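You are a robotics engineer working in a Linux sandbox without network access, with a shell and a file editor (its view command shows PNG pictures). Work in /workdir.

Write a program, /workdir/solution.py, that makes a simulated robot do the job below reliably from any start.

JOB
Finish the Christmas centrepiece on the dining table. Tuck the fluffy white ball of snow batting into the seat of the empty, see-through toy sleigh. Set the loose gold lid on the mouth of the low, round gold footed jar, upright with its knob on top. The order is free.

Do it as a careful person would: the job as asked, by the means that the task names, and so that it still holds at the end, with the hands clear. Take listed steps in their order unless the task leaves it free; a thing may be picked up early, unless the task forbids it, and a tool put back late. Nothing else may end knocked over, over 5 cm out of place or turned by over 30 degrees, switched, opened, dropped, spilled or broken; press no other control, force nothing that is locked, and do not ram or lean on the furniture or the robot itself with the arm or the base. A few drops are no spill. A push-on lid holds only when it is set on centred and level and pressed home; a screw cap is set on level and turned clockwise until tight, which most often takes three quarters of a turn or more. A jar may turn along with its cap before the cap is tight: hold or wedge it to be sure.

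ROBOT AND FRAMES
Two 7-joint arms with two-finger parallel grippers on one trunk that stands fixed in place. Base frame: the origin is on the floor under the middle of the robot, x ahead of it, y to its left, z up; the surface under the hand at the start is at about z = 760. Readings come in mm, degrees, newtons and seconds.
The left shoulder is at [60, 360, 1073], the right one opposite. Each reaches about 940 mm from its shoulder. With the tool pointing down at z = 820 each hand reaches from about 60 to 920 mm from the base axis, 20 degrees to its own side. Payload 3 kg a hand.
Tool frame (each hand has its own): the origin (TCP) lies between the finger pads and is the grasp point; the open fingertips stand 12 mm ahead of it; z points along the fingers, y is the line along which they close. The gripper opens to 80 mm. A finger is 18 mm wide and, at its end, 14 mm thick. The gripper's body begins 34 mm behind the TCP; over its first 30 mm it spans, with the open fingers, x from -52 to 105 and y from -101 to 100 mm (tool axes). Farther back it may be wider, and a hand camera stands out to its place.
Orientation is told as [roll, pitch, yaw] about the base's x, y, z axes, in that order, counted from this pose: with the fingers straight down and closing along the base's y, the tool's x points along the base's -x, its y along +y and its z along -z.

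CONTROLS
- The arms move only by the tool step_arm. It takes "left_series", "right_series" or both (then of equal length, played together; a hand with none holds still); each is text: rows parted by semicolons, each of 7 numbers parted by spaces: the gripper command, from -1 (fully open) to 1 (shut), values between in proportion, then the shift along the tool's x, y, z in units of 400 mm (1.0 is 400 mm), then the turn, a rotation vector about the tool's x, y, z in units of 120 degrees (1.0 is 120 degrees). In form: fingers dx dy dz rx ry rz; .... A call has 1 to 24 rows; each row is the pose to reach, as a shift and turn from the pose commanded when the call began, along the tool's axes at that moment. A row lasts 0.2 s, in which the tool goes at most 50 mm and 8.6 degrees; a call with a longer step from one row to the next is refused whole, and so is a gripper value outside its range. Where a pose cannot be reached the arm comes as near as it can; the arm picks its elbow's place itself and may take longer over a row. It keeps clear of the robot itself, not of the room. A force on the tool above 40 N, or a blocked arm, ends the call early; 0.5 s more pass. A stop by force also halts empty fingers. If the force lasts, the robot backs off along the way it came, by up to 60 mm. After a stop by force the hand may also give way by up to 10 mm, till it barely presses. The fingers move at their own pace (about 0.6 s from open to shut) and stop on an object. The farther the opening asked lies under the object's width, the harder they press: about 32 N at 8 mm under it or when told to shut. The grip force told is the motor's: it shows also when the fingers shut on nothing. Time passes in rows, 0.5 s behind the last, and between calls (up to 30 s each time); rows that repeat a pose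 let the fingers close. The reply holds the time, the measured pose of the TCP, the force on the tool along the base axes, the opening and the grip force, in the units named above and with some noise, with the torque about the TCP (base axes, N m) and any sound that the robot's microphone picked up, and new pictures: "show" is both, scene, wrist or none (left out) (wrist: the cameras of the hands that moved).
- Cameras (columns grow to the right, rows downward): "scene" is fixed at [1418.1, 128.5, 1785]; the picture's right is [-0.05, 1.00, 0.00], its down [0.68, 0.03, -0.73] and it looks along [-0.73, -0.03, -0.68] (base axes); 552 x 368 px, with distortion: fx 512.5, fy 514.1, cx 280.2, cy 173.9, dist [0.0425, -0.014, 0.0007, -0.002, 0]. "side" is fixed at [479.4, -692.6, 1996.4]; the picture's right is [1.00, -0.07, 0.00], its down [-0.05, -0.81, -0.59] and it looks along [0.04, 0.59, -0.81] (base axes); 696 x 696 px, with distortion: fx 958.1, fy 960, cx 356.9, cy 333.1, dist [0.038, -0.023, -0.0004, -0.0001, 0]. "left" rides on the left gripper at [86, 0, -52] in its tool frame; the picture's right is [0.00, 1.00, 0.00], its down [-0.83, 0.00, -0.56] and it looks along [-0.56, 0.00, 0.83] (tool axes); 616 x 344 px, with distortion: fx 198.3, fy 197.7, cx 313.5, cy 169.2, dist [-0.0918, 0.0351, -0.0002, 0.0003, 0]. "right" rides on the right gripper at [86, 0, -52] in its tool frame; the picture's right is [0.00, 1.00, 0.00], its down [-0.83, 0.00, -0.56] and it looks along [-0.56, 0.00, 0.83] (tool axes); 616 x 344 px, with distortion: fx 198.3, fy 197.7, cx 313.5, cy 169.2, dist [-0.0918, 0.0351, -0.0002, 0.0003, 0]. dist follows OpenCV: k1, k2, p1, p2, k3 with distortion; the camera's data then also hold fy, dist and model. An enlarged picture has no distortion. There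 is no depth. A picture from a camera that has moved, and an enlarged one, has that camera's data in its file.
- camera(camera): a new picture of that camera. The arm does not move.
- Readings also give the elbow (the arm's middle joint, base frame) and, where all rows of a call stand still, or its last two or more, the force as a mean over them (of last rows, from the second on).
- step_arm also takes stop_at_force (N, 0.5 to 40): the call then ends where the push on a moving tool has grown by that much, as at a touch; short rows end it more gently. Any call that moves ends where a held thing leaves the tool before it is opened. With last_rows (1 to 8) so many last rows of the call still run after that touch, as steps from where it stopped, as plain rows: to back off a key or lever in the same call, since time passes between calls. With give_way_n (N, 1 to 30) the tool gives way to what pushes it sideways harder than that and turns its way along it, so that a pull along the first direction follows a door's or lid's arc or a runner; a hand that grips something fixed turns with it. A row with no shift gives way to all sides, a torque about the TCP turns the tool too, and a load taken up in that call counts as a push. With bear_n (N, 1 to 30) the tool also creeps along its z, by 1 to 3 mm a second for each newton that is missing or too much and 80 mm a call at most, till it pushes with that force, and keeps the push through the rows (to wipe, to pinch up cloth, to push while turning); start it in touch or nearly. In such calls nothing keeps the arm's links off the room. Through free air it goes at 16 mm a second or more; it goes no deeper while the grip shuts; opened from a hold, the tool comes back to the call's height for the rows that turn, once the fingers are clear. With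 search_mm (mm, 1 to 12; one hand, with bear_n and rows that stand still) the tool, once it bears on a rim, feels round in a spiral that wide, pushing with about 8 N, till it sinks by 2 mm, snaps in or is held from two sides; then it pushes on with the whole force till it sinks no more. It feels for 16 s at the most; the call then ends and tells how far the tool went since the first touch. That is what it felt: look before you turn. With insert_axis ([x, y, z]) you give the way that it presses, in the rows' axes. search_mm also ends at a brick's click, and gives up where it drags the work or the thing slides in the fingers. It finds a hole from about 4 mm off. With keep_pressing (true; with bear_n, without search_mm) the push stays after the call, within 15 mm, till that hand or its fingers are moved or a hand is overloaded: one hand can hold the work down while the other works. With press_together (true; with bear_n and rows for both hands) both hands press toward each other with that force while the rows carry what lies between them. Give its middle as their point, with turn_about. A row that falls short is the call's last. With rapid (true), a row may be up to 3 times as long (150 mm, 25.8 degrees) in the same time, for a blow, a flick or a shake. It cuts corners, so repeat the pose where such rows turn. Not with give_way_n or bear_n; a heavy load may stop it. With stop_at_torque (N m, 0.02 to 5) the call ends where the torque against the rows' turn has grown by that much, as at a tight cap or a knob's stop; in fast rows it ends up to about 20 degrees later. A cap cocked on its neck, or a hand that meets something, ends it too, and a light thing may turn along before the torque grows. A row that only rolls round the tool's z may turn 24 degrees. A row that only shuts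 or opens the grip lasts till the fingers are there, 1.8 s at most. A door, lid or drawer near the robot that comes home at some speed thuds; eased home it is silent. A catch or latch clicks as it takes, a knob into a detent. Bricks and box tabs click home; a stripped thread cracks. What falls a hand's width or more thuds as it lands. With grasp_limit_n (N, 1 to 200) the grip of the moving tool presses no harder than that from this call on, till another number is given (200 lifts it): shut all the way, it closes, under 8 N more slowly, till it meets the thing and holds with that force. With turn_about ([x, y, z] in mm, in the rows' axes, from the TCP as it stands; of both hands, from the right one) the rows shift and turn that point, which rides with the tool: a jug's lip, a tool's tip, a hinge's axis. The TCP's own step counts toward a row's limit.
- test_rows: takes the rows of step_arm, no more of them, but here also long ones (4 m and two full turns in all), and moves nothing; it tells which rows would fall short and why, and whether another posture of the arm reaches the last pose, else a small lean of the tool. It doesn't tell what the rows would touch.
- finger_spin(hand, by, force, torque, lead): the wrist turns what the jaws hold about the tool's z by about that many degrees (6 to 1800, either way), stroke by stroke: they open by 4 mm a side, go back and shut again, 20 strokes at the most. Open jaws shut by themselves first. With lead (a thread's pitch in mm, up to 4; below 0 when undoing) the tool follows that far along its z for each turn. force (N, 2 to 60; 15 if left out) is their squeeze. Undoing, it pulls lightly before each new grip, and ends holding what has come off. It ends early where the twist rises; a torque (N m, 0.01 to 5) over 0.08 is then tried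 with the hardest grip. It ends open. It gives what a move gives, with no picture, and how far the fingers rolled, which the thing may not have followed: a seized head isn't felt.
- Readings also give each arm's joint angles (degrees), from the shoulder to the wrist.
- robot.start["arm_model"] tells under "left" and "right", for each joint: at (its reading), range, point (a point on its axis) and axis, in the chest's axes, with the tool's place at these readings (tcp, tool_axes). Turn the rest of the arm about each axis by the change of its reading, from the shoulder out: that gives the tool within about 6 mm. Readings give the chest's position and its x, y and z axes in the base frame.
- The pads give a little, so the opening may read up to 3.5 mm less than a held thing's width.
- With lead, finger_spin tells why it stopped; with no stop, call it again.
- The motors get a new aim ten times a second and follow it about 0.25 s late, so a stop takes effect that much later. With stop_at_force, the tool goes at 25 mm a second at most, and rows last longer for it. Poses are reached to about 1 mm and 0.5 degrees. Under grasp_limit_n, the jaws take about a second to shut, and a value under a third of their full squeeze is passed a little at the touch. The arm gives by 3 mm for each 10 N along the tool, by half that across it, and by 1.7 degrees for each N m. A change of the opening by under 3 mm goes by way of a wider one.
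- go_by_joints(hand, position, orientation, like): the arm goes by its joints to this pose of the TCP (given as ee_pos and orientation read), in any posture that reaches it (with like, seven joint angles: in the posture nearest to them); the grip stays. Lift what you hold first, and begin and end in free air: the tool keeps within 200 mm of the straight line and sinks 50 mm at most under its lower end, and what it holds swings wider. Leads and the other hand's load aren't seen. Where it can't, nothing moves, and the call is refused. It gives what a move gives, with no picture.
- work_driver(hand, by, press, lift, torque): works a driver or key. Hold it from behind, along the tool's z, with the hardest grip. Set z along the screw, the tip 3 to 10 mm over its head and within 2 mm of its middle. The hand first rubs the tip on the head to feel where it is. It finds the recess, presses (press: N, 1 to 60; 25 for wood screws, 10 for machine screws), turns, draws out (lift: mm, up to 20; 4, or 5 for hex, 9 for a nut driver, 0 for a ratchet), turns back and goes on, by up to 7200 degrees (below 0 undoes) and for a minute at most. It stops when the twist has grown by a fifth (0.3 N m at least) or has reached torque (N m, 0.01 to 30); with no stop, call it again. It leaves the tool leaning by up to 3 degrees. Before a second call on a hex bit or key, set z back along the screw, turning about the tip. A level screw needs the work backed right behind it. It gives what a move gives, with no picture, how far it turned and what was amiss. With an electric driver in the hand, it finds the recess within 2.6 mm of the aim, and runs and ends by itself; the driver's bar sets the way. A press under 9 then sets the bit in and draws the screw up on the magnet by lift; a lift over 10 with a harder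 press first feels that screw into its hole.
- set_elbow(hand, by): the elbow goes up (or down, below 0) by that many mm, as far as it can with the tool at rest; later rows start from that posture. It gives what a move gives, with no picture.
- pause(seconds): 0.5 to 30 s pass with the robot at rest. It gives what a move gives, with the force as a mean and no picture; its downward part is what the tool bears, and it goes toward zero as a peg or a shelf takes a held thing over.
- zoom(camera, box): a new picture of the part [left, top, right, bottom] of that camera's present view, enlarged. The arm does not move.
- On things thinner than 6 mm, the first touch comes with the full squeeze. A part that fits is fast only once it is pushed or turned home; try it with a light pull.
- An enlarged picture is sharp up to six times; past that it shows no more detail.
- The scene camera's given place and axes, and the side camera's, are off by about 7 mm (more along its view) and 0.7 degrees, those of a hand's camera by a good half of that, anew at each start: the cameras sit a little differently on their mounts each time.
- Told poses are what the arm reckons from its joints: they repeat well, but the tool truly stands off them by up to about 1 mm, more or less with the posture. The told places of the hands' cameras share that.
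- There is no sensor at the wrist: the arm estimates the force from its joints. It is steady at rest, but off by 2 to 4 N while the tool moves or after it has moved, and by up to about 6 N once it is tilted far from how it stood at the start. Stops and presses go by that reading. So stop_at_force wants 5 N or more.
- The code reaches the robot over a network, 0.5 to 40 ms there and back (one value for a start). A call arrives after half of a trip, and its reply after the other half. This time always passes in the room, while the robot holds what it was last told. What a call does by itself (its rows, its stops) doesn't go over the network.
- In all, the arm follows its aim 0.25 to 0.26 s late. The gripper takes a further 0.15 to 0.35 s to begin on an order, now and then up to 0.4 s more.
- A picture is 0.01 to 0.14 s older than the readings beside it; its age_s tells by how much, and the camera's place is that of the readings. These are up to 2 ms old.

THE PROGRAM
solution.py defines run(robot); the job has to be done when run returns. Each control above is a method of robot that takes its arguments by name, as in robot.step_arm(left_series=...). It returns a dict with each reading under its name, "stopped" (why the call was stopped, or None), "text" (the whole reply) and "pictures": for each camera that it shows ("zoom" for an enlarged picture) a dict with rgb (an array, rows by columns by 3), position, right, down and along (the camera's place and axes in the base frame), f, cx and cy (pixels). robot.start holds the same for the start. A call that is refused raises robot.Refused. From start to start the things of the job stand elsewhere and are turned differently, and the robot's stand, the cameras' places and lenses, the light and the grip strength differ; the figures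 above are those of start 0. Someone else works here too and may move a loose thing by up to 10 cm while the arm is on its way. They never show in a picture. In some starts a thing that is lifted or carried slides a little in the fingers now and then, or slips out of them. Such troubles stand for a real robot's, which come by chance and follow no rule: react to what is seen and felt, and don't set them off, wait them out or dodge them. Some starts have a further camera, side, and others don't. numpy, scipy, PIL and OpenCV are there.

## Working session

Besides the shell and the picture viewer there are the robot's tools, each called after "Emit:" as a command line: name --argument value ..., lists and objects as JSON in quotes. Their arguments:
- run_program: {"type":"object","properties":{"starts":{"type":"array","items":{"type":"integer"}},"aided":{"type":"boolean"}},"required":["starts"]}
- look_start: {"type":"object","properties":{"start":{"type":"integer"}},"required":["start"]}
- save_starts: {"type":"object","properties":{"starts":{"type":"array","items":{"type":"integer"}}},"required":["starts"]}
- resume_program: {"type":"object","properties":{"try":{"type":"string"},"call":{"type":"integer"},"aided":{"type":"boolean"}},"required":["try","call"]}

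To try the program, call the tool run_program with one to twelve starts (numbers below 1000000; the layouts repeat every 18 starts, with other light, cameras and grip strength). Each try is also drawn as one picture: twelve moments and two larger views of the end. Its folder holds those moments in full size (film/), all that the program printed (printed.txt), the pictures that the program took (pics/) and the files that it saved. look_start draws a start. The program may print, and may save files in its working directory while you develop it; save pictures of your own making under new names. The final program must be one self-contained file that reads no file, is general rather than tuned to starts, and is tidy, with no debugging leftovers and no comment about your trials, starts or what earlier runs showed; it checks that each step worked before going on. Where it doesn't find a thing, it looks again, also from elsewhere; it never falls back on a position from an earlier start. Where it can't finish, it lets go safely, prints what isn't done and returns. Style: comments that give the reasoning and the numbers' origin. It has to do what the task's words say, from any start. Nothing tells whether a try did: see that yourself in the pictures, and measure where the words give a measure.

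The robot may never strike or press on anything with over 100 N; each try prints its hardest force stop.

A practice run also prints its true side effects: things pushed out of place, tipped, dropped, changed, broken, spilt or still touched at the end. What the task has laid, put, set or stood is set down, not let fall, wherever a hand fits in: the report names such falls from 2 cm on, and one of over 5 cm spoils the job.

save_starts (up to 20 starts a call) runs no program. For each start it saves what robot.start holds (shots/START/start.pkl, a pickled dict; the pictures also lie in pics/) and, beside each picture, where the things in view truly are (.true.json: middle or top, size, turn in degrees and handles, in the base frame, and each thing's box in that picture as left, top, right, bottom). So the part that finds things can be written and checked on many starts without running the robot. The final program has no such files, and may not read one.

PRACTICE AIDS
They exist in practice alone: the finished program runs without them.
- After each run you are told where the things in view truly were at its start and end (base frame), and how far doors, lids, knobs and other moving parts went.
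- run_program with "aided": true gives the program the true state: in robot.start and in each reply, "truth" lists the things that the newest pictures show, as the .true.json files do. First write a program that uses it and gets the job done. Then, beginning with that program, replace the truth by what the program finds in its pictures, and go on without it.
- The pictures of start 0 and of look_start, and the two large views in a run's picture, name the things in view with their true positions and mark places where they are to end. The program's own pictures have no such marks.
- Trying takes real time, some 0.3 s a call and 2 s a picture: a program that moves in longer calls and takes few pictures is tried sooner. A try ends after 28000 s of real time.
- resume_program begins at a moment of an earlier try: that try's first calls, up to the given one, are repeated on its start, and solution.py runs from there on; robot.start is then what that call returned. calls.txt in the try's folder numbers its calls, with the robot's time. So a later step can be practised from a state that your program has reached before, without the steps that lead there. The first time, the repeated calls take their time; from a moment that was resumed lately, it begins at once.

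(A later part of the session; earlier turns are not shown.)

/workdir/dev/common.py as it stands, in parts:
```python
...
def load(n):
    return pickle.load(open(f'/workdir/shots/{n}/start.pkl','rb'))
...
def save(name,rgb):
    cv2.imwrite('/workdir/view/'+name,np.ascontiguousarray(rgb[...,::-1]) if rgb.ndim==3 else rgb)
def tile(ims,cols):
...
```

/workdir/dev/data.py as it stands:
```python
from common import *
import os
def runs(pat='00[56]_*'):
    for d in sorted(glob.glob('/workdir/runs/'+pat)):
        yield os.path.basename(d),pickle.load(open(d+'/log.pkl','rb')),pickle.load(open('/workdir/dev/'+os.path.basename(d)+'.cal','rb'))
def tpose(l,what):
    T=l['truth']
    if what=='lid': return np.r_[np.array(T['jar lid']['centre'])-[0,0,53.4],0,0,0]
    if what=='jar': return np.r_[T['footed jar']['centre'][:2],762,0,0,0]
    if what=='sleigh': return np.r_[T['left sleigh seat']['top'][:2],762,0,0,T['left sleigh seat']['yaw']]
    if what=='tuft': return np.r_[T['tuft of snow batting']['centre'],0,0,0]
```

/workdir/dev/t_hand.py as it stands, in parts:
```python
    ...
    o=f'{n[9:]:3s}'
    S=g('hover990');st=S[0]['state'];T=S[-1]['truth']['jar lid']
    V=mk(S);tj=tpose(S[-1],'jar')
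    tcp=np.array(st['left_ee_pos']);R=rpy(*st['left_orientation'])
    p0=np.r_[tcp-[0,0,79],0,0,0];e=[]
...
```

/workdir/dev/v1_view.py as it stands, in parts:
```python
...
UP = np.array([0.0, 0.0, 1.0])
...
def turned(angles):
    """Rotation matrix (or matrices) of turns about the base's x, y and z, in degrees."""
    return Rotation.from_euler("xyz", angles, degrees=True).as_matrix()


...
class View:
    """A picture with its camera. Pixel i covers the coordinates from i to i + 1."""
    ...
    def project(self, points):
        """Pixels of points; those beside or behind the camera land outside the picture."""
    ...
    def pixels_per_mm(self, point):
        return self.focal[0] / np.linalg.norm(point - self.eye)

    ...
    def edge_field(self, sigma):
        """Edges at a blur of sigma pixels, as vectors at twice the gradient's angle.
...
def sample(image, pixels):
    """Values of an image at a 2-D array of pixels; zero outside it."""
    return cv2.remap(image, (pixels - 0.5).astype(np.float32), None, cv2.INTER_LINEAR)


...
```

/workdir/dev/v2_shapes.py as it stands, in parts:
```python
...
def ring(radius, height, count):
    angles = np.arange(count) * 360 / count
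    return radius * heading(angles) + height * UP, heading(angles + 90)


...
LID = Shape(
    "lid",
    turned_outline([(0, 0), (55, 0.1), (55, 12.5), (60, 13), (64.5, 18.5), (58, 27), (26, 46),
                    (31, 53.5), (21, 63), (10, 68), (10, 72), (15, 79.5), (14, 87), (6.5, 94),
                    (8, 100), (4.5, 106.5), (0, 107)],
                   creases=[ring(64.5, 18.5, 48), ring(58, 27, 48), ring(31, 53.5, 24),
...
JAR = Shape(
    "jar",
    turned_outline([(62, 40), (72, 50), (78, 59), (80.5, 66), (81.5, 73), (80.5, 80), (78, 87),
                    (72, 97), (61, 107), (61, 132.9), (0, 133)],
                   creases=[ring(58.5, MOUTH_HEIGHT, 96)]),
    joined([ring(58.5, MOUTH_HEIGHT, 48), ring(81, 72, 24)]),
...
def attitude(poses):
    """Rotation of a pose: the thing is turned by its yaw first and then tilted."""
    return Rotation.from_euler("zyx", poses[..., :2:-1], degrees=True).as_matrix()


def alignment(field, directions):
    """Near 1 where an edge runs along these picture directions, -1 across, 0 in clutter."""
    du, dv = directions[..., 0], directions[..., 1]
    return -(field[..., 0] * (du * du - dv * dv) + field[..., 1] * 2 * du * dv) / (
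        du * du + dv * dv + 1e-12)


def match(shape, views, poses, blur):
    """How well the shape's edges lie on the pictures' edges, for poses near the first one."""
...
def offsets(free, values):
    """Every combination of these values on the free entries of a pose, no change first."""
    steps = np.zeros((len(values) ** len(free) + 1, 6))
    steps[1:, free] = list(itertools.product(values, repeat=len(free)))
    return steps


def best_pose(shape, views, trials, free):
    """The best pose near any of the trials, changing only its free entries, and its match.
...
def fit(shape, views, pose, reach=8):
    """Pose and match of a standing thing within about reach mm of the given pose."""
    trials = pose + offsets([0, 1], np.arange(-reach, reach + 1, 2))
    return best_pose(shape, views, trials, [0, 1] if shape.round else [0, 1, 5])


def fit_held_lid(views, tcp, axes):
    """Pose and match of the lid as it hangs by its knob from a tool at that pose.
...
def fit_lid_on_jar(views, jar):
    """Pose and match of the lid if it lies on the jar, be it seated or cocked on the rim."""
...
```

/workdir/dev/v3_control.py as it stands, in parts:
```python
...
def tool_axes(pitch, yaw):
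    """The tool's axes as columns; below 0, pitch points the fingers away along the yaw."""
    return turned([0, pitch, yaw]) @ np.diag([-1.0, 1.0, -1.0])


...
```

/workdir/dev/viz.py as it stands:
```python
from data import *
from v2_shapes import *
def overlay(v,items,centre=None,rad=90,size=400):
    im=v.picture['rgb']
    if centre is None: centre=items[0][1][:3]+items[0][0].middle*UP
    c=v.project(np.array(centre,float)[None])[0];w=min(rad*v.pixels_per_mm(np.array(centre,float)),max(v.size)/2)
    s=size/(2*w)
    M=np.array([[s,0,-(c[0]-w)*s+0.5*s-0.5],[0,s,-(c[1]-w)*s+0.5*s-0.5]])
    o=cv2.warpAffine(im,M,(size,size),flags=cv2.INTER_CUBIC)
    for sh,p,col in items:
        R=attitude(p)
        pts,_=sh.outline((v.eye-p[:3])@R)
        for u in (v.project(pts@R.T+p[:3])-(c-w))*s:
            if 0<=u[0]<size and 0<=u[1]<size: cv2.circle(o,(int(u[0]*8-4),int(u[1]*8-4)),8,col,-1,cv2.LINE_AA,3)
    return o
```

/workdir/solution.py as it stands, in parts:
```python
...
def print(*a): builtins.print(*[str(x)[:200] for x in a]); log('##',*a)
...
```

```bash
cd /workdir; head -12 runs/008_start13/out.txt | cut -c1-200; echo; grep -n -B6 -A1 "left the tool" runs/008_start13/out.txt | cut -c1-170; echo; sed -n 11,200p runs/008_start2/out.txt | grep -v " 1100\.\]" | cut -c1-150
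```

```text
3.2 right [ 420. -400. 1100.] 0.2 0.0 [0.0, 0.0, 0.0] [-0.5, 0.1, 0.4] 80.2  
5.5 left [ 570.  170. 1100.] 0.4 0.2 [0.1, -4.9, 34.8] [1.5, -1.0, -1.0] 80.2  
7.8 left [ 580.  130. 1100.] 0.5 0.1 [0.0, -3.0, -0.1] [-0.5, 0.3, -1.3] 80.2  
10.8 left [ 580.  230. 1100.] 0.9 0.1 [-0.1, -10.0, -49.9] [-0.9, -0.3, -1.2] 80.2  
13.6 left [ 430.  230. 1100.] 0.6 0.3 [0.1, 20.2, -14.8] [1.9, 0.0, -0.7] 80.2  
15.8 left [ 420.  400. 1100.] 0.7 0.1 [-0.1, 0.0, 0.0] [0.3, -1.9, -1.8] 80.2  
18.7 right [ 570. -170. 1100.] 0.5 0.3 [-0.1, -5.0, -34.7] [-1.5, 0.7, 1.1] 80.2  
21.0 right [ 580. -130. 1100.] 0.5 0.1 [0.1, -3.0, 0.1] [-0.3, 0.7, 1.7] 80.2  
24.0 right [ 580. -230. 1100.] 0.3 0.2 [-0.1, -10.1, 50.1] [0.2, 0.1, -0.1] 80.2  
26.8 right [ 430. -230. 1100.] 0.4 0.2 [0.1, 20.0, 14.9] [1.4, -0.2, 0.1] 80.2  
28.9 right [ 420. -400. 1100.] 0.4 0.1 [-0.1, 0.0, 0.0] [-0.7, -0.5, -0.1] 80.2  
{'left': np.int64(801), 'right': np.int64(1056), 'scene': np.int64(125)} 0.23 1481 [[2.1, 0.7, -3.1, -0.2, 0.1, -0.1], [-3.1, -3.0, -0.3, 0.2, 0.4, -0.1], [2.2, -2.7, 12.5, 0.2, 0.0, -0.1]]

26-60.9 left [312.5 153.4 841. ] 1.1 0.1 [0.1, 0.1, -20.8] [0.2, -0.4, 0.5] 80.2  
27-62.7 left [312.5 153.4 841. ] 1.1 0.2 [0.2, 0.0, -20.8] [1.1, 0.0, -0.1] 29.3  
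28-64.0 left [312.5 153.4 841. ] 1.1 0.2 [0.2, 0.0, -20.8] [0.0, -0.2, -1.3] 29.3  
29-65.5 left [312.5 153.4 861. ] 4.0 0.1 [0.1, 0.1, -20.8] [-0.2, 0.7, -0.7] 16.3 stopped in row 5 (left hand): the force on the tool passed its limit at 41 N (the readin
30-## Setback: stopped in row 5 (left hand): the force on the tool passed its limit at 41 N (the readings are from after the stop); the commanded pose is now the measured
31-70.3 left [313.  152.9 864.9] 0.4 0.1 [0.1, 0.1, -20.8] [2.0, 0.6, -0.6] 16.3  
32:72.7 left [ 313.   152.9 1030. ] 13.3 0.2 [0.1, -0.1, -20.9] [-0.1, 0.6, -0.3] 0.0 stopped in row 10 (left hand): the held thing left the tool; the commanded pose is n
33:## Setback: stopped in row 10 (left hand): the held thing left the tool; the commanded pose is now the measured one
34-73.7 left [ 311.9  152.7 1030. ] 0.9 0.2 [0.1, -0.1, -20.9] [1.8, 0.4, -0.9] 0.0  

{'left': np.int64(574), 'right': np.int64(842), 'scene': np.int64(172)} 0.16 1173 [[-2.3, 1.5, 1.1, -0.0, 0.2, 0.2], [-3.9, -0.4, 6.7, 0.2, -0.1, 0.1]
survey jar [([690.5, 103.0, 762.0, 0.0, 0.0, 0.0], 0.85)]
survey sleigh [([708.0, -97.0, 762.0, 0.0, 0.0, 244.8], 0.63)]
survey lid [([310.5, 33.5, 762.0, 0.0, 0.0, 0.0], 0.52), ([681.5, 103.4, 881.0, -0.8, 6.7, 0.0], 0.34)]
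batting [([379.5, -198.8, 794.0], 0.52), ([380.7, -197.1, 802.7], 0.51), ([948.8, -299.1, 864.1], 0.27)]
survey batting [ 379.1 -200.2  789. ] 0.51
46.7 left [ 637.3  124.7 1066.7] 0.5 0.3 [-0.2, -6.0, -22.0] [-1.3, 0.9, 0.7] 80.0  
refit jar [689.8 103.  762.    0.    0.    0. ] 1.0
50.0 left [ 310.5   33.5 1030. ] 0.5 0.2 [0.1, -0.2, -22.3] [0.4, 2.2, 0.0] 80.0  
52.7 left [310.5  33.5 896. ] 0.2 0.2 [0.1, -0.2, -22.3] [-0.5, -0.2, 1.7] 80.0  
refit lid [308.7  34.2 762.    0.    0.    0. ] 0.48
53.9 left [308.7  34.2 886. ] 0.2 0.2 [0.1, -0.1, -22.3] [-0.7, 0.7, 2.4] 80.0  
57.1 left [308.7  34.2 841. ] 0.4 0.2 [0.1, -0.2, -22.3] [-1.1, 0.5, 1.4] 80.0  
refit lid [308.9  34.4 762.    0.    0.    0. ] 0.48
58.1 left [308.9  34.4 841. ] 0.4 0.2 [0.1, -0.2, -22.3] [-1.1, 0.6, 1.3] 80.0  
59.8 left [308.9  34.4 841. ] 0.4 0.3 [0.2, -0.2, -22.3] [-1.5, -0.2, 1.1] 29.3  
61.1 left [308.9  34.4 841. ] 0.4 0.3 [0.2, -0.2, -22.3] [-1.5, -0.1, 1.0] 29.3  
62.6 left [308.9  34.4 861. ] 0.8 0.2 [0.1, -0.1, -22.3] [-0.1, 0.8, -2.6] 29.3  
65.5 left [ 308.9   34.4 1030. ] 0.4 0.2 [0.1, -0.1, -22.3] [-1.4, -0.2, -2.8] 29.3  
69.8 left [ 689.8  103.  1030. ] 0.4 0.2 [0.1, -0.1, -22.3] [-1.1, 1.4, -2.5] 29.3  
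73.1 right [ 483.5  -48.6 1140.4] 0.7 0.2 [-0.1, -30.1, 36.3] [-2.1, 0.5, -1.0] 80.0  
unmoved jar [1.2 0.7 0.  0.  0.  0. ] 0.75
held [690.8 103.2 948.3  -0.2   0.2   0. ] [  1.   -0.2 -81.7] 0.56
75.9 left [688.8 102.8 984.7] 0.5 0.2 [0.1, -0.1, -22.3] [0.3, 0.5, -1.9] 29.1  
held [689.3 103.2 890.7   4.3   4.4   0. ] [  0.2   0.6 -94.3] 0.37
77.7 left [682.2 109.6 996.4] 0.4 0.1 [-2.2, -5.6, -22.3] [-0.8, 0.4, -2.2] 29.1  
held [689.8 102.8 902.9  -1.8  -0.3   0. ] [  7.4  -6.9 -93.2] 0.35
## Setback: the lid does not hang in the fingers as it was gripped
86.4 left [682.2 109.6 996.4] 0.3 0.1 [-2.2, -5.6, -22.3] [-1.1, 1.7, -1.7] 29.1  
87.7 left [ 682.2  109.6 1030. ] 0.3 0.1 [-2.2, -5.6, -22.3] [-0.4, 1.8, -2.9] 29.1  
91.2 left [ 308.9   34.4 1030. ] 0.6 0.3 [-0.1, 0.1, -22.5] [0.4, 1.3, -1.7] 29.1  
95.3 left [308.9  34.4 982.8] 0.1 0.3 [-0.1, 0.1, -22.5] [-0.8, 1.7, -0.7] 29.1  
99.4 left [308.9  34.4 935.5] 0.7 0.3 [-0.1, 0.1, -22.5] [-0.8, 1.7, -0.6] 29.1  
103.5 left [308.9  34.4 888.2] 0.6 0.3 [-0.1, 0.1, -22.5] [-0.1, -0.1, -1.2] 29.1  
107.1 left [308.9  34.4 841. ] 6.6 0.3 [-0.1, 0.1, -22.5] [0.2, -0.1, -1.9] 29.1 stopped in row 16 (left hand): the force on the tool changed by as mu
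109.0 left [308.8  34.1 847.6] 0.2 0.2 [-0.1, 0.1, -22.4] [0.9, -0.1, 0.5] 79.8  
111.9 left [ 308.8   34.1 1030. ] 0.6 0.2 [-0.1, 0.0, -22.4] [-0.5, 0.3, -0.3] 79.8  
survey lid [([309.8, 31.2, 762.0, 0.0, 0.0, 0.0], 0.53), ([692.5, 104.5, 868.8, -6.7, 4.8, 0.0], 0.46)]
151.2 left [ 636.6  124.7 1066.7] 1.0 0.1 [-0.1, -5.9, -22.2] [-1.7, 1.2, -0.2] 79.8  
refit jar [689.6 103.  762.    0.    0.    0. ] 0.98
154.6 left [ 309.8   31.2 1030. ] 0.4 0.1 [0.0, -0.1, -22.1] [0.3, 0.9, 0.3] 79.8  
157.3 left [309.8  31.2 896. ] 0.5 0.1 [0.0, -0.1, -22.2] [-0.8, 0.9, 0.8] 79.8  
refit lid [308.3  31.7 762.    0.    0.    0. ] 0.49
158.5 left [308.3  31.7 886. ] 0.5 0.1 [0.0, -0.1, -22.1] [-0.9, 0.7, 1.4] 79.8  
161.7 left [308.3  31.7 841. ] 0.9 0.1 [0.0, -0.1, -22.2] [-0.2, 0.1, 0.6] 79.8  
refit lid [307.6  32.2 762.    0.    0.    0. ] 0.52
162.7 left [307.6  32.2 841. ] 1.0 0.1 [0.0, -0.1, -22.2] [-0.3, 0.2, 0.1] 79.8  
164.4 left [307.6  32.2 841. ] 1.1 0.2 [0.1, -0.1, -22.1] [-1.0, -0.2, -0.2] 29.4  
165.7 left [307.6  32.2 841. ] 1.1 0.2 [0.1, -0.1, -22.1] [-0.9, -0.1, -0.3] 29.4  
167.3 left [307.6  32.2 861. ] 1.2 0.1 [0.0, -0.1, -22.2] [-1.0, 1.0, -2.2] 29.4  
170.1 left [ 307.6   32.2 1030. ] 2.4 0.1 [0.0, -0.1, -22.2] [0.3, 0.9, 0.2] 0.0 stopped in row 12 (left hand): the held thing left the tool; the comm
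## Setback: stopped in row 12 (left hand): the held thing left the tool; the commanded pose is now the measured one
174.8 left [ 306.8   32.7 1027.8] 0.0 0.1 [0.0, -0.1, -22.1] [0.1, 1.0, 0.1] 0.0  
175.7 left [ 306.8   32.7 1030. ] 0.2 0.1 [0.0, -0.1, -22.2] [-0.3, 1.1, -0.4] 0.0  
177.6 left [ 306.8   32.7 1030. ] 0.3 0.1 [0.0, -0.1, -22.1] [-0.1, 1.1, -0.4] 79.6  
survey lid [([318.3, 43.7, 762.0, 0.0, 0.0, 0.0], 0.52), ([681.4, 103.2, 881.0, -1.1, 6.7, 0.0], 0.35)]
218.0 left [ 636.4  124.7 1066.7] 1.3 0.4 [-0.1, -6.3, -21.9] [0.1, 0.2, -0.5] 79.6  
refit jar [689.9 103.  762.    0.    0.    0. ] 1.0
221.4 left [ 318.3   43.7 1030. ] 0.4 0.4 [0.0, -0.3, -22.0] [0.3, 0.7, 1.1] 79.6  
224.1 left [318.3  43.7 896. ] 0.5 0.4 [0.0, -0.3, -22.0] [-0.1, 0.7, 0.9] 79.6  
refit lid [317.3  44.  762.    0.    0.    0. ] 0.48
225.3 left [317.3  44.  886. ] 0.8 0.4 [0.1, -0.3, -22.0] [0.3, 0.1, 0.0] 79.6  
228.4 left [317.3  44.  841. ] 0.4 0.4 [0.0, -0.3, -22.0] [0.1, 0.0, 1.2] 79.6  
refit lid [316.6  44.3 762.    0.    0.    0. ] 0.5
229.4 left [316.6  44.3 841. ] 1.1 0.4 [0.0, -0.3, -22.0] [0.2, 0.0, 1.1] 79.6  
231.1 left [316.6  44.3 841. ] 1.1 0.4 [0.1, -0.3, -22.0] [-0.1, -0.7, 0.8] 29.3  
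232.4 left [316.6  44.3 841. ] 1.1 0.4 [0.1, -0.3, -22.0] [-0.1, -0.7, 0.9] 29.3  
233.9 left [316.6  44.3 861. ] 0.8 0.4 [0.0, -0.3, -22.0] [-0.5, 0.7, -2.6] 29.3  
236.8 left [ 316.6   44.3 1030. ] 0.3 0.4 [0.0, -0.3, -22.0] [-0.4, 0.1, -2.7] 29.3  
241.1 left [ 689.9  103.  1030. ] 1.0 0.4 [0.1, -0.3, -22.0] [-0.6, 0.8, -2.2] 29.0  
244.4 right [ 483.6  -48.6 1140.4] 1.3 0.4 [0.0, -29.7, 36.5] [-1.5, 0.3, -1.1] 80.0  
unmoved jar [2.2 1.2 0.  0.  0.  0. ] 0.74
held [687.1  98.3 946.7  -4.2   2.2   0. ] [ -3.2  -5.5 -83.7] 0.55
247.2 left [689.6 101.6 986.4] 1.2 0.3 [4.5, -0.6, -21.9] [-0.8, 0.3, -1.6] 29.0  
held [690.8 103.  902.5  -0.4  -1.2   0. ] [  0.9   0.7 -84.8] 0.54
252.8 left [689.6 101.6 962.9] 3.6 0.3 [4.5, -0.5, -21.9] [-0.5, -0.5, 0.1] 29.0 stopped in row 22 (left hand): the force on the tool changed by as mu
held [689.6 102.6 881.   -0.2  -0.5   0. ] [ -0.2   1.1 -85.5] 0.49
depth -0.3 -1.0
255.2 left [689.8 101.5 966.5] 0.2 0.3 [4.5, -0.4, -21.9] [-0.4, -0.4, -0.1] 80.0  
256.7 left [ 689.8  101.5 1030. ] 1.1 0.3 [4.5, -0.4, -21.9] [0.4, 0.4, 0.1] 80.0  
258.6 left [ 613.4  134.2 1118.4] 0.9 0.1 [0.1, -10.0, -22.2] [0.4, 0.5, -0.2] 80.0  
259.7 right [ 483.6  -48.6 1150.4] 1.4 0.4 [0.0, -29.7, 36.5] [-1.4, 1.0, -0.8] 80.0  
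lid on [-0.4 -0.6  0. ] [-0.2  0.3] 0.56
266.7 right [ 654.8 -118.6 1030. ] 2.3 0.4 [0.2, -5.7, 22.3] [0.4, -0.7, 0.4] 80.0  
refit sleigh [708.1 -99.8 762.    0.    0.  246.5] 0.71
269.3 right [ 427.8 -175.8 1034.6] 1.2 0.4 [0.1, 26.2, 27.0] [2.1, -0.2, 1.4] 80.0  
footprint 0.55 5142
272.0 right [ 379.2 -198.5 1030. ] 1.0 0.4 [0.3, 0.1, 66.7] [-0.7, -0.4, 1.1] 80.0  
274.9 right [ 379.2 -198.5  865. ] 1.5 0.4 [0.3, 0.1, 66.7] [0.7, 0.0, 0.4] 80.0  
batting near [ 379.2 -198.5  789. ] [-1.2 -1.6  0. ] 0.78 66.5
278.3 right [ 379.2 -198.5  805. ] 2.0 0.4 [0.3, 0.2, 66.7] [-1.6, -0.9, 1.0] 80.0  
283.4 right [ 379.2 -198.5  805. ] 1.8 0.4 [0.3, 0.2, 66.7] [-0.6, -0.2, 1.2] 23.6  
284.7 right [ 379.2 -198.5  805. ] 1.9 0.4 [0.3, 0.2, 66.7] [-0.8, -0.5, 1.2] 23.6  
286.2 right [ 379.2 -198.5  825. ] 1.8 0.4 [0.3, 0.2, 66.7] [0.2, -0.9, 0.6] 23.6  
288.7 right [ 379.2 -198.5  965. ] 1.2 0.4 [0.3, 0.1, 66.7] [0.0, -1.6, 1.0] 23.6  
292.6 right [708.1 -99.8 965. ] 2.1 0.4 [0.3, 0.2, 66.7] [-0.3, -1.2, 0.0] 23.6  
296.1 left [ 499.3   48.3 1095.4] 0.5 0.3 [-0.2, -30.0, -35.0] [-1.1, 1.0, 1.1] 80.0  
unmoved sleigh [-0.3  3.8  0.   0.   0.  -1. ] 0.74
298.3 right [708.1 -99.8 905. ] 2.5 0.4 [0.3, 0.2, 66.7] [0.3, -0.3, 0.9] 23.6  
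302.1 right [708.1 -99.8 840. ] 2.3 0.4 [0.3, 0.2, 66.7] [0.1, -0.1, 1.3] 23.6  
303.6 right [708.1 -99.8 840. ] 2.2 0.4 [0.3, 0.2, 66.7] [0.4, 0.4, 0.4] 44.0  
304.9 right [708.1 -99.8 848. ] 2.4 0.4 [0.3, 0.2, 66.7] [0.0, -1.4, 1.6] 44.0  
306.6 right [708.1 -99.8 848. ] 2.4 0.4 [0.3, 0.2, 66.7] [-0.1, -0.3, 1.7] 80.0  
308.9 right [708.1 -99.8 965. ] 1.6 0.4 [0.3, 0.2, 66.7] [-0.4, -1.1, 0.2] 80.0  
310.4 right [ 708.1  -99.8 1030. ] 1.7 0.4 [0.3, 0.1, 66.7] [1.1, -0.1, 0.4] 80.0  
313.1 right [ 631.4 -130.6 1030.4] 2.0 0.4 [0.0, -9.7, 22.2] [-1.0, -0.4, 0.7] 80.0  
314.4 left [ 499.3   48.3 1062.4] 1.6 0.3 [-0.3, -30.0, -35.0] [-1.2, 0.9, 2.1] 80.0  
refit sleigh [708.9 -96.8 762.    0.    0.  245.7] 0.69
batting in [ 3.7 -1.4  3.9] 0.63
```

View /workdir/runs/008_start13/film.png

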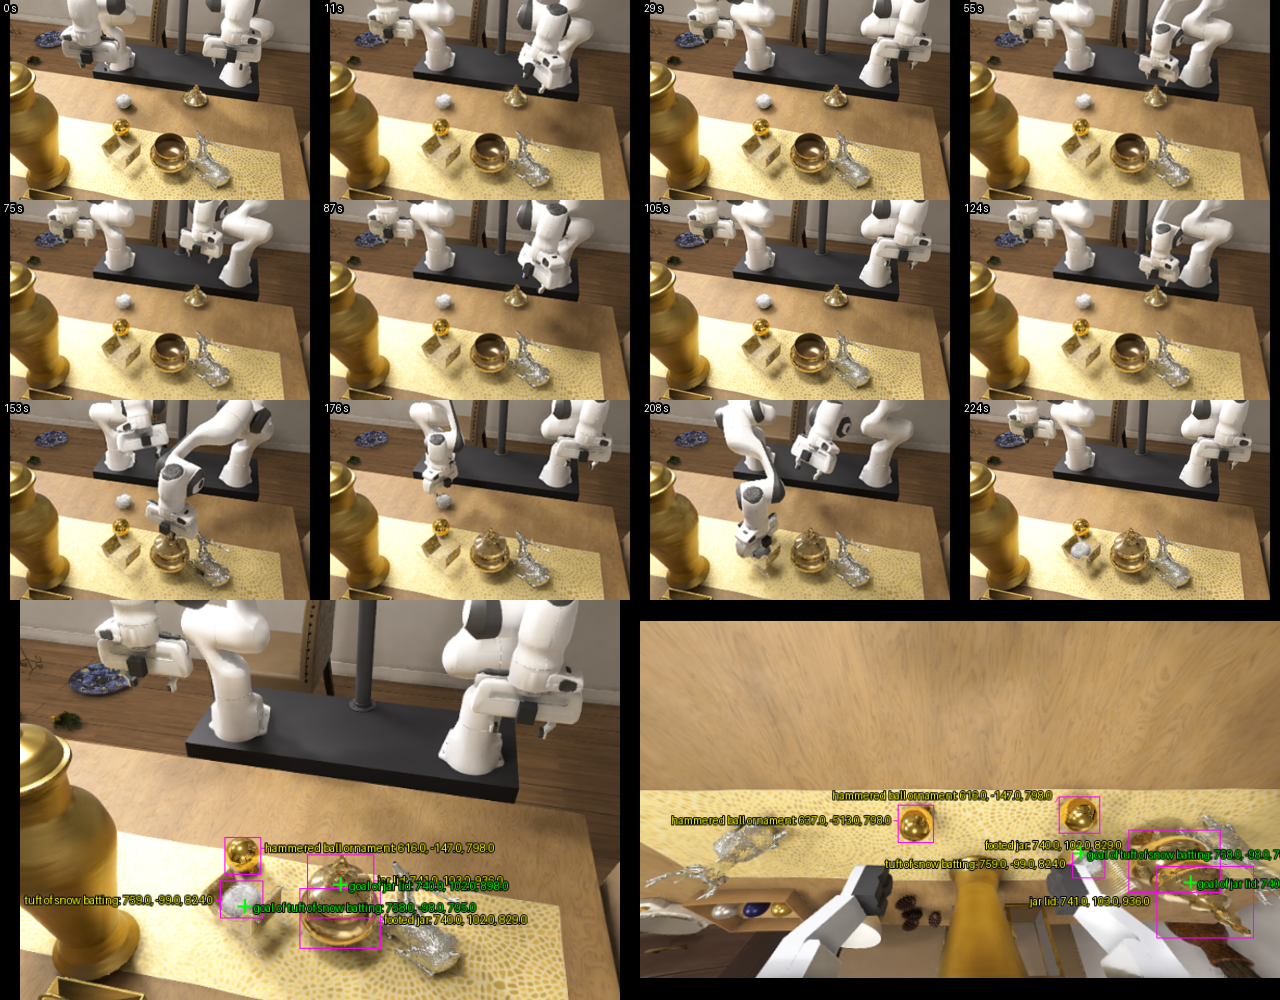

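```bash
cd /workdir; ls runs/008_start2/pics | grep png | tr '\n' ' '; cat runs/008_start2/pics/$(ls runs/008_start2/pics | grep "zoom.json" | head -1) | head -c 900; ls runs/008_start2/pics | grep -v png | head -8
```

```text
000_left.png 000_right.png 000_scene.png 000_side.png 003_zoom.png 006_zoom.png 007_left.png 009_zoom.png 012_left.png 016_zoom.png 018_zoom.png 019_right.png 022_zoom.png 024_right.png 026_zoom.png 027_scene.png 030_zoom.png 034_zoom.png 037_left.png 048_zoom.png 049_left.png 050_zoom.png 052_left.png 053_zoom.png 055_left.png 056_zoom.png 075_zoom.png 077_zoom.png 078_left.png 081_zoom.png 083_left.png 087_zoom.png 089_zoom.png 090_right.png 092_zoom.png 095_right.png 097_zoom.png 098_scene.png 101_zoom.png 104_zoom.png 108_left.png 121_zoom.png 123_zoom.png 124_left.png 126_zoom.png 128_left.png 132_zoom.png 134_zoom.png 135_right.png 137_zoom.png 140_right.png 142_zoom.png 143_scene.png 145_zoom.png 149_zoom.png 152_left.png 161_zoom.png 162_left.png 163_zoom.png 166_left.png 167_zoom.png 169_left.png 170_zoom.png 175_zoom.png 176_zoom.png 177_zoom.png 181_zoom.png 183_zoom.png 186_right.png 196_zoom.png 207_zoom.png 208_zoom.png 209_zoom.png {"position": [495.6, 118.3, 1144.6], "right": [-0.573, 0.8195, 0.0029], "down": [0.6363, 0.4427, 0.6318], "along": [0.5164, 0.3639, -0.7752], "f": 364.3, "cx": 319.2, "cy": 214.9, "age_s": 0.086}000_left.json
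000_right.json
000_scene.json
000_side.json
003_zoom.json
006_zoom.json
007_left.json
009_zoom.json
```

```bash
cd /workdir/dev; cat > pics.py <<'E'
from viz import *
import re,ast
def cal(run):
    for l in open(f'/workdir/runs/{run}/out.txt'):
        if l.startswith("{'left'"): return dict(zip(('left','right','scene'),np.array(ast.literal_eval(l[l.index('[['):]))))
def pic(run,name,cam=None):
    b=f'/workdir/runs/{run}/pics/{name}';p=json.load(open(b+'.json'))
    p={k:np.array(v) if isinstance(v,list) else v for k,v in p.items()};p['rgb']=cv2.imread(b+'.png')[...,::-1].copy()
    cam=cam or name[4:]
    return View(cam,p,cal(run)[cam])
E
python - <<'E'
from pics import *
r='008_start2';ims=[]
for a,b,p in (('049','050',[690.8,103.2,948.3,-.2,.2,0]),('052','053',[689.3,103.2,890.7,4.3,4.4,0]),('055','056',[689.8,102.8,902.9,-1.8,-.3,0])):
    V=[pic(r,a+'_left'),pic(r,b+'_zoom','right')];p=np.array(p)
    print([match(LID,[v],p[None],1.2).round(2) for v in V])
    ims+=[overlay(v,[(LID,p,(0,255,255))],rad=90,size=420) for v in V]
save('a.png',tile(ims[::2]+ims[1::2],3))
E
```

```text
[array([0.6]), array([0.5])]
[array([0.32]), array([0.39])]
[array([0.42]), array([0.28])]
```

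View /workdir/view/a.png

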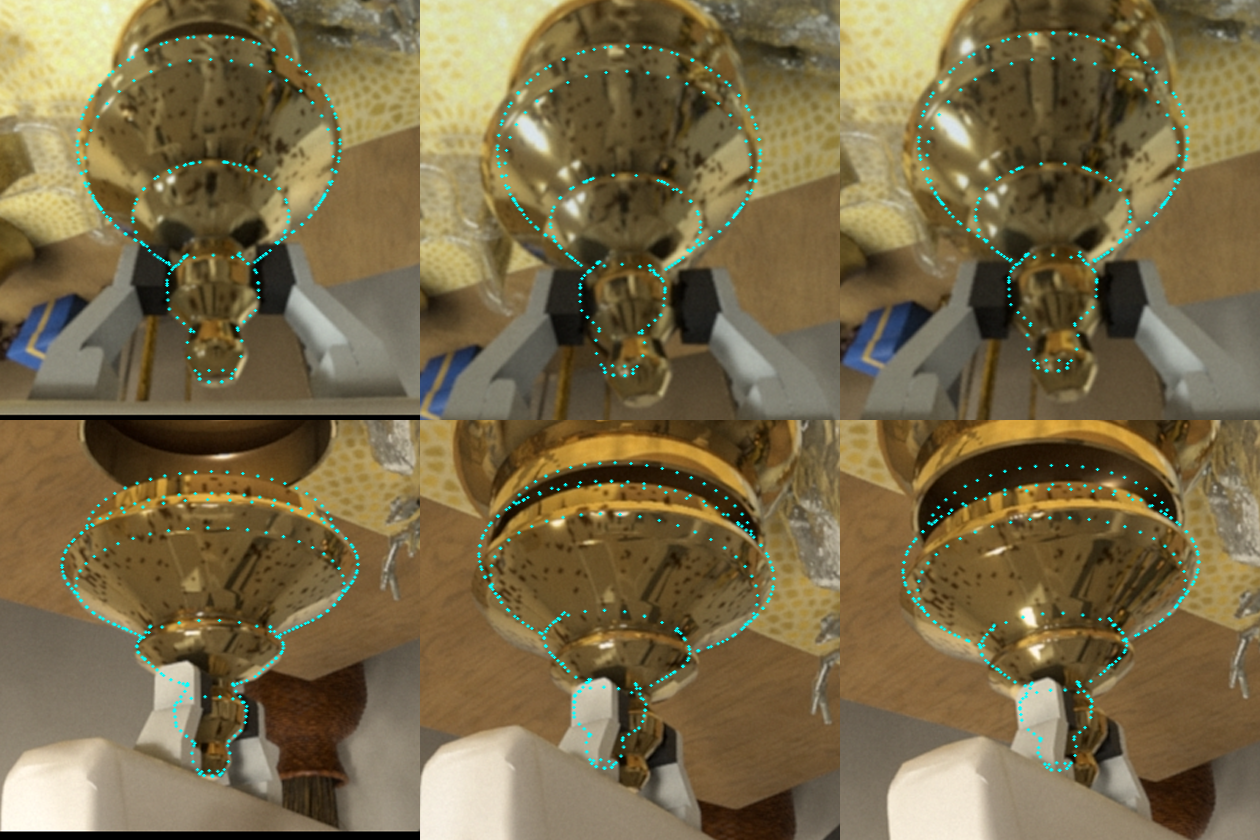

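```bash
cd /workdir/dev; cat > t_w.py <<'E'
from pics import *
from v3_control import tool_axes
r='008_start2';ims=[]
for a,b,tcp,o in (('049','050',[689.8,103.4,1030],[0.1,-.1,-22.3]),('052','053',[689.1,102.6,985],[0.1,-.1,-22.3]),('055','056',[682.4,109.7,996.1],[-2.2,-5.6,-22.3])):
    V=[pic(r,a+'_left'),pic(r,b+'_zoom','right')];tcp=np.array(tcp);R=turned(o)@tool_axes(0,0)
    res=[]
    for tx in np.arange(-12,13,4):
      for ty in np.arange(-12,13,4):
        p0=np.r_[0,0,0,tx,ty,0.];p0[:3]=tcp-attitude(p0)@UP*81
        T=p0+offsets([0,1,2],np.arange(-18,19,3));s=match(LID,V,T,1.6);res.append((s.max(),T[s.argmax()]))
    res.sort(key=lambda x:-x[0])
    out=sorted([best_pose(LID,V,p[None],[0,1,2,3,4]) for _,p in res[:6]],key=lambda x:-x[1])
    for p,s in out[:2]: print(p.round(1),round(s,2),'knob in tool',((p[:3]+attitude(p)@UP*81-tcp)@R).round(1),[match(LID,[v],p[None],1.2).round(2) for v in V])
    ims+=[overlay(v,[(LID,out[0][0],(0,255,255))],rad=90,size=420) for v in V]
save('a.png',tile(ims[::2]+ims[1::2],3))
E
time python t_w.py
```

```text
[ 6.910e+02  1.032e+02  9.484e+02 -2.000e-01  0.000e+00  0.000e+00] 0.55 knob in tool [-1.   0.5  0.6] [array([0.6]), array([0.5])]
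[ 6.909e+02  1.032e+02  9.484e+02 -2.000e-01  0.000e+00  0.000e+00] 0.55 knob in tool [-1.   0.5  0.6] [array([0.6]), array([0.5])]
[688.9  98.7 898.9  -3.8   1.7   0. ] 0.51 knob in tool [-1.5  2.2  5.3] [array([0.51]), array([0.5])]
[688.9  98.6 898.9  -3.8   1.7   0. ] 0.5 knob in tool [-1.5  2.1  5.3] [array([0.5]), array([0.5])]
[688.5  99.  911.1  -8.2  -2.4   0. ] 0.49 knob in tool [-1.7  1.9  5. ] [array([0.46]), array([0.5])]
[688.3  98.9 911.   -8.2  -2.2   0. ] 0.49 knob in tool [-1.8  1.9  5.1] [array([0.47]), array([0.5])]
real	0m16.551s
user	0m16.108s
sys	0m1.032s
```

View /workdir/view/a.png

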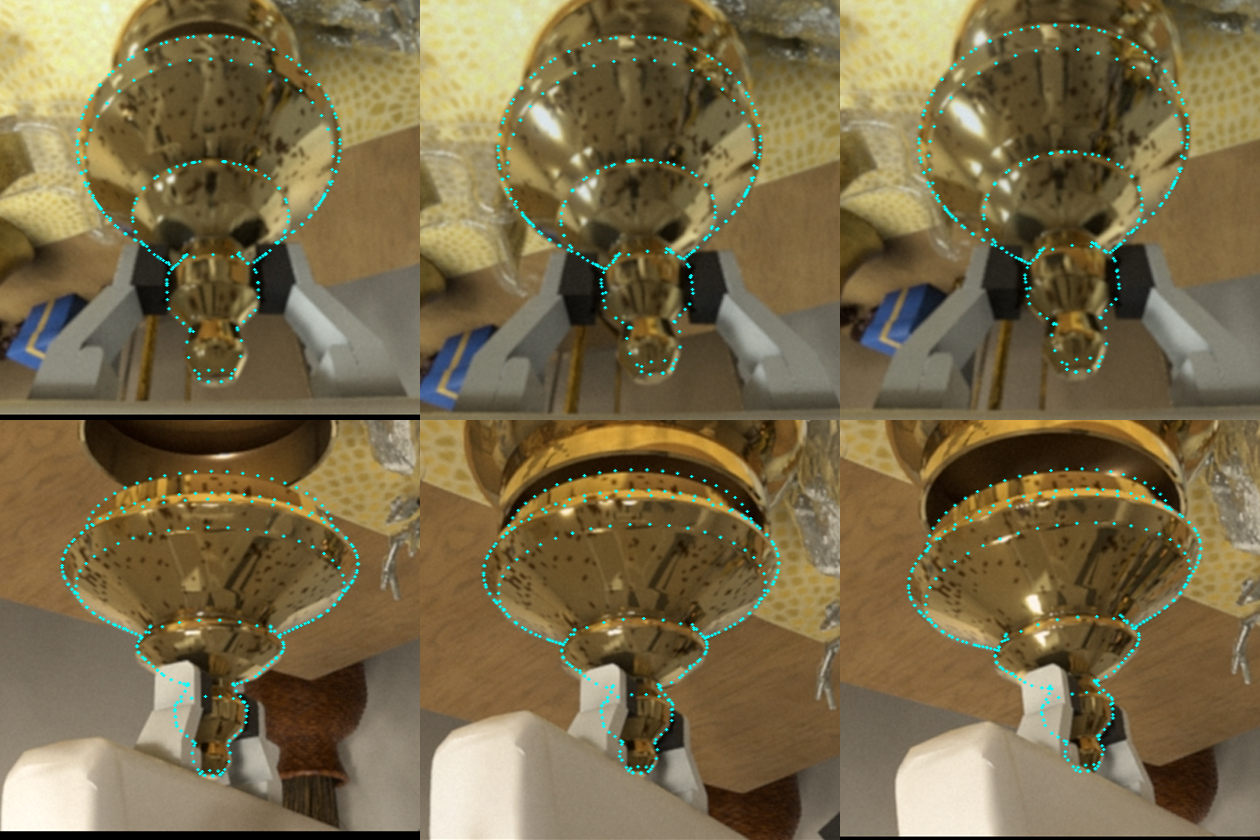

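```bash
cd /workdir/dev; cat > t_plug.py <<'E'
from viz import *
from v3_control import tool_axes
np.set_printoptions(suppress=True,linewidth=160)
A=[];rs=np.arange(47,60,1.)
for n,L,C in runs():
    if n.endswith('13'): continue
    g=lambda t:[l for l in L if l['tag']==t]
    mk=lambda S:[View(l['camera'],l,C[l['camera']]) for l in S]
    S=g('hover990');st=S[0]['state'];V=mk(S)[:2];tcp=np.array(st['left_ee_pos']);R=turned(st['left_orientation'])@tool_axes(0,0)
    p,s=fit_held_lid(V,tcp,R);v=V[1];a=[]
    for h in (0,13):
      for r in rs+(5 if h else 0):
        P,T=ring(r,h,96);d=v.eye[:2]-p[:2];m=P[:,:2]@d/np.linalg.norm(d)>0.5*r
        P=P[m]@attitude(p).T+p[:3];T=T[m];u=v.project(P)
        a.append(alignment(sample(v.edge_field(.8*v.pixels_per_mm(P[0])),u[None])[0],v.project(P+T)-u).mean())
    A.append(a)
    tj=tpose(g('liddone')[-1],'jar');o=n[9:]
    for W in (mk(g('liddone')),mk(g('survey')),mk(g('jar'))):
        p,s=fit_lid_on_jar(W,tj);o+=f' | lid {s:.2f} {(p-tj-[0,0,120,0,0,0])[:5].round(1)} jar {fit(JAR,W,tj)[1]:.2f}'
    print(o)
print(rs);print(np.mean(A,0).reshape(2,-1).round(2))
E
time python t_plug.py
```

```text
0 | lid 0.64 [-0.4  0.8 -0.2  0.5  0.2] jar 0.34 | lid 0.46 [  2.9  -0.7 -12.2   1.5   6.7] jar 0.83 | lid 0.52 [  6.7  -2.7 -16.7   3.5   4.4] jar 0.97
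17 | lid 0.63 [-2.9 -0.2  0.4  0.1  0.2] jar 0.37 | lid 0.34 [ 3.5  5.  -2.   4.9 -0.8] jar 0.82 | lid 0.52 [ -2.5  -0.8 -13.   -3.5  -2.5] jar 0.94
6 | lid 0.45 [-1.4 -0.7 -0.3  0.5  0.3] jar 0.34 | lid 0.47 [  2.1   5.1   1.5   3.8 -12.5] jar 0.73 | lid 0.53 [  8.   -2.  -19.4  -1.    3.7] jar 0.95
1 | lid 0.54 [ 1.4  1.1  0.8 -0.1  0.3] jar 0.36 | lid 0.38 [  1.7   1.3 -10.7   1.6   6.7] jar 0.78 | lid 0.50 [  3.8   0.  -12.4   3.1   6.8] jar 1.00
12 | lid 0.59 [ 0.9 -0.5  0.2  0.1 -0.1] jar 0.33 | lid 0.34 [ 1.8  6.5 -4.   3.4  3.2] jar 0.75 | lid 0.59 [ 11.2  -3.4 -22.2   1.8   2.2] jar 0.93
14 | lid 0.39 [ 0.9  1.6 -0.5 -0.5  2. ] jar 0.39 | lid 0.34 [ 3.6  9.3 -0.3  6.7 -0.8] jar 0.77 | lid 0.46 [  3.6  -0.9 -13.6   4.8   6.9] jar 0.95
15 | lid 0.52 [ 1.3 -0.8  0.3  0.2  0.3] jar 0.39 | lid 0.45 [  4.4   2.  -13.3  -3.7   5.7] jar 0.85 | lid 0.52 [  6.3  -2.9 -16.2   4.6   3.6] jar 0.97
2 | lid 0.58 [-1.5  0.9  0.2 -0.1  0. ] jar 0.38 | lid 0.35 [-8.7  1.3 -1.2 -1.   6.9] jar 0.86 | lid 0.53 [  6.9  -0.2 -18.2   1.5   5.7] jar 0.98
3 | lid 0.49 [-1.5  1.4 -0.7  0.3  1.1] jar 0.32 | lid 0.40 [  1.    1.1 -12.1  -1.2   6.2] jar 0.83 | lid 0.50 [  4.7  -2.4 -16.9   3.8   4.3] jar 0.97
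4 | lid 0.49 [-0.5 -1.   0.   0.7  0.8] jar 0.35 | lid 0.44 [  2.2   1.1 -11.6  -4.4   5.4] jar 0.79 | lid 0.49 [  6.1  -3.7 -16.2   2.8   4.9] jar 0.98
5 | lid 0.55 [ 1.2  1.  -1.  -0.   0.3] jar 0.38 | lid 0.34 [-6.3 -2.8 -2.7 -4.5  8.4] jar 0.79 | lid 0.54 [  7.   -3.5 -18.5   3.5   4.5] jar 0.94
7 | lid 0.54 [-0.5  1.5  0.5  0.2  0. ] jar 0.33 | lid 0.40 [ -1.2   2.7 -11.8  -6.7  -2.2] jar 0.86 | lid 0.59 [  8.9  -3.5 -20.7   2.8   2.4] jar 1.00
8 | lid 0.59 [-1.6  1.8  0.7  0.3 -0.1] jar 0.34 | lid 0.33 [-1.5  8.8 -1.8  3.   1.3] jar 0.72 | lid 0.49 [  3.3  -1.  -14.2   7.3   6.6] jar 0.98
9 | lid 0.58 [ 0.6  0.3 -0.2 -0.4 -0.2] jar 0.39 | lid 0.32 [ 7.7  3.9  1.   3.5 -6.2] jar 0.81 | lid 0.48 [  4.2  -2.2 -15.3   1.8   7.1] jar 0.95
[47. 48. 49. 50. 51. 52. 53. 54. 55. 56. 57. 58. 59.]
[[ 0.17  0.15  0.1   0.07  0.21  0.56  0.91  1.    0.77  0.43  0.23  0.14  0.1 ]
 [-0.06  0.11  0.29  0.46  0.53  0.45  0.42  0.52  0.63  0.61  0.46  0.26  0.13]]
real	1m48.180s
user	1m37.688s
sys	0m12.141s
```

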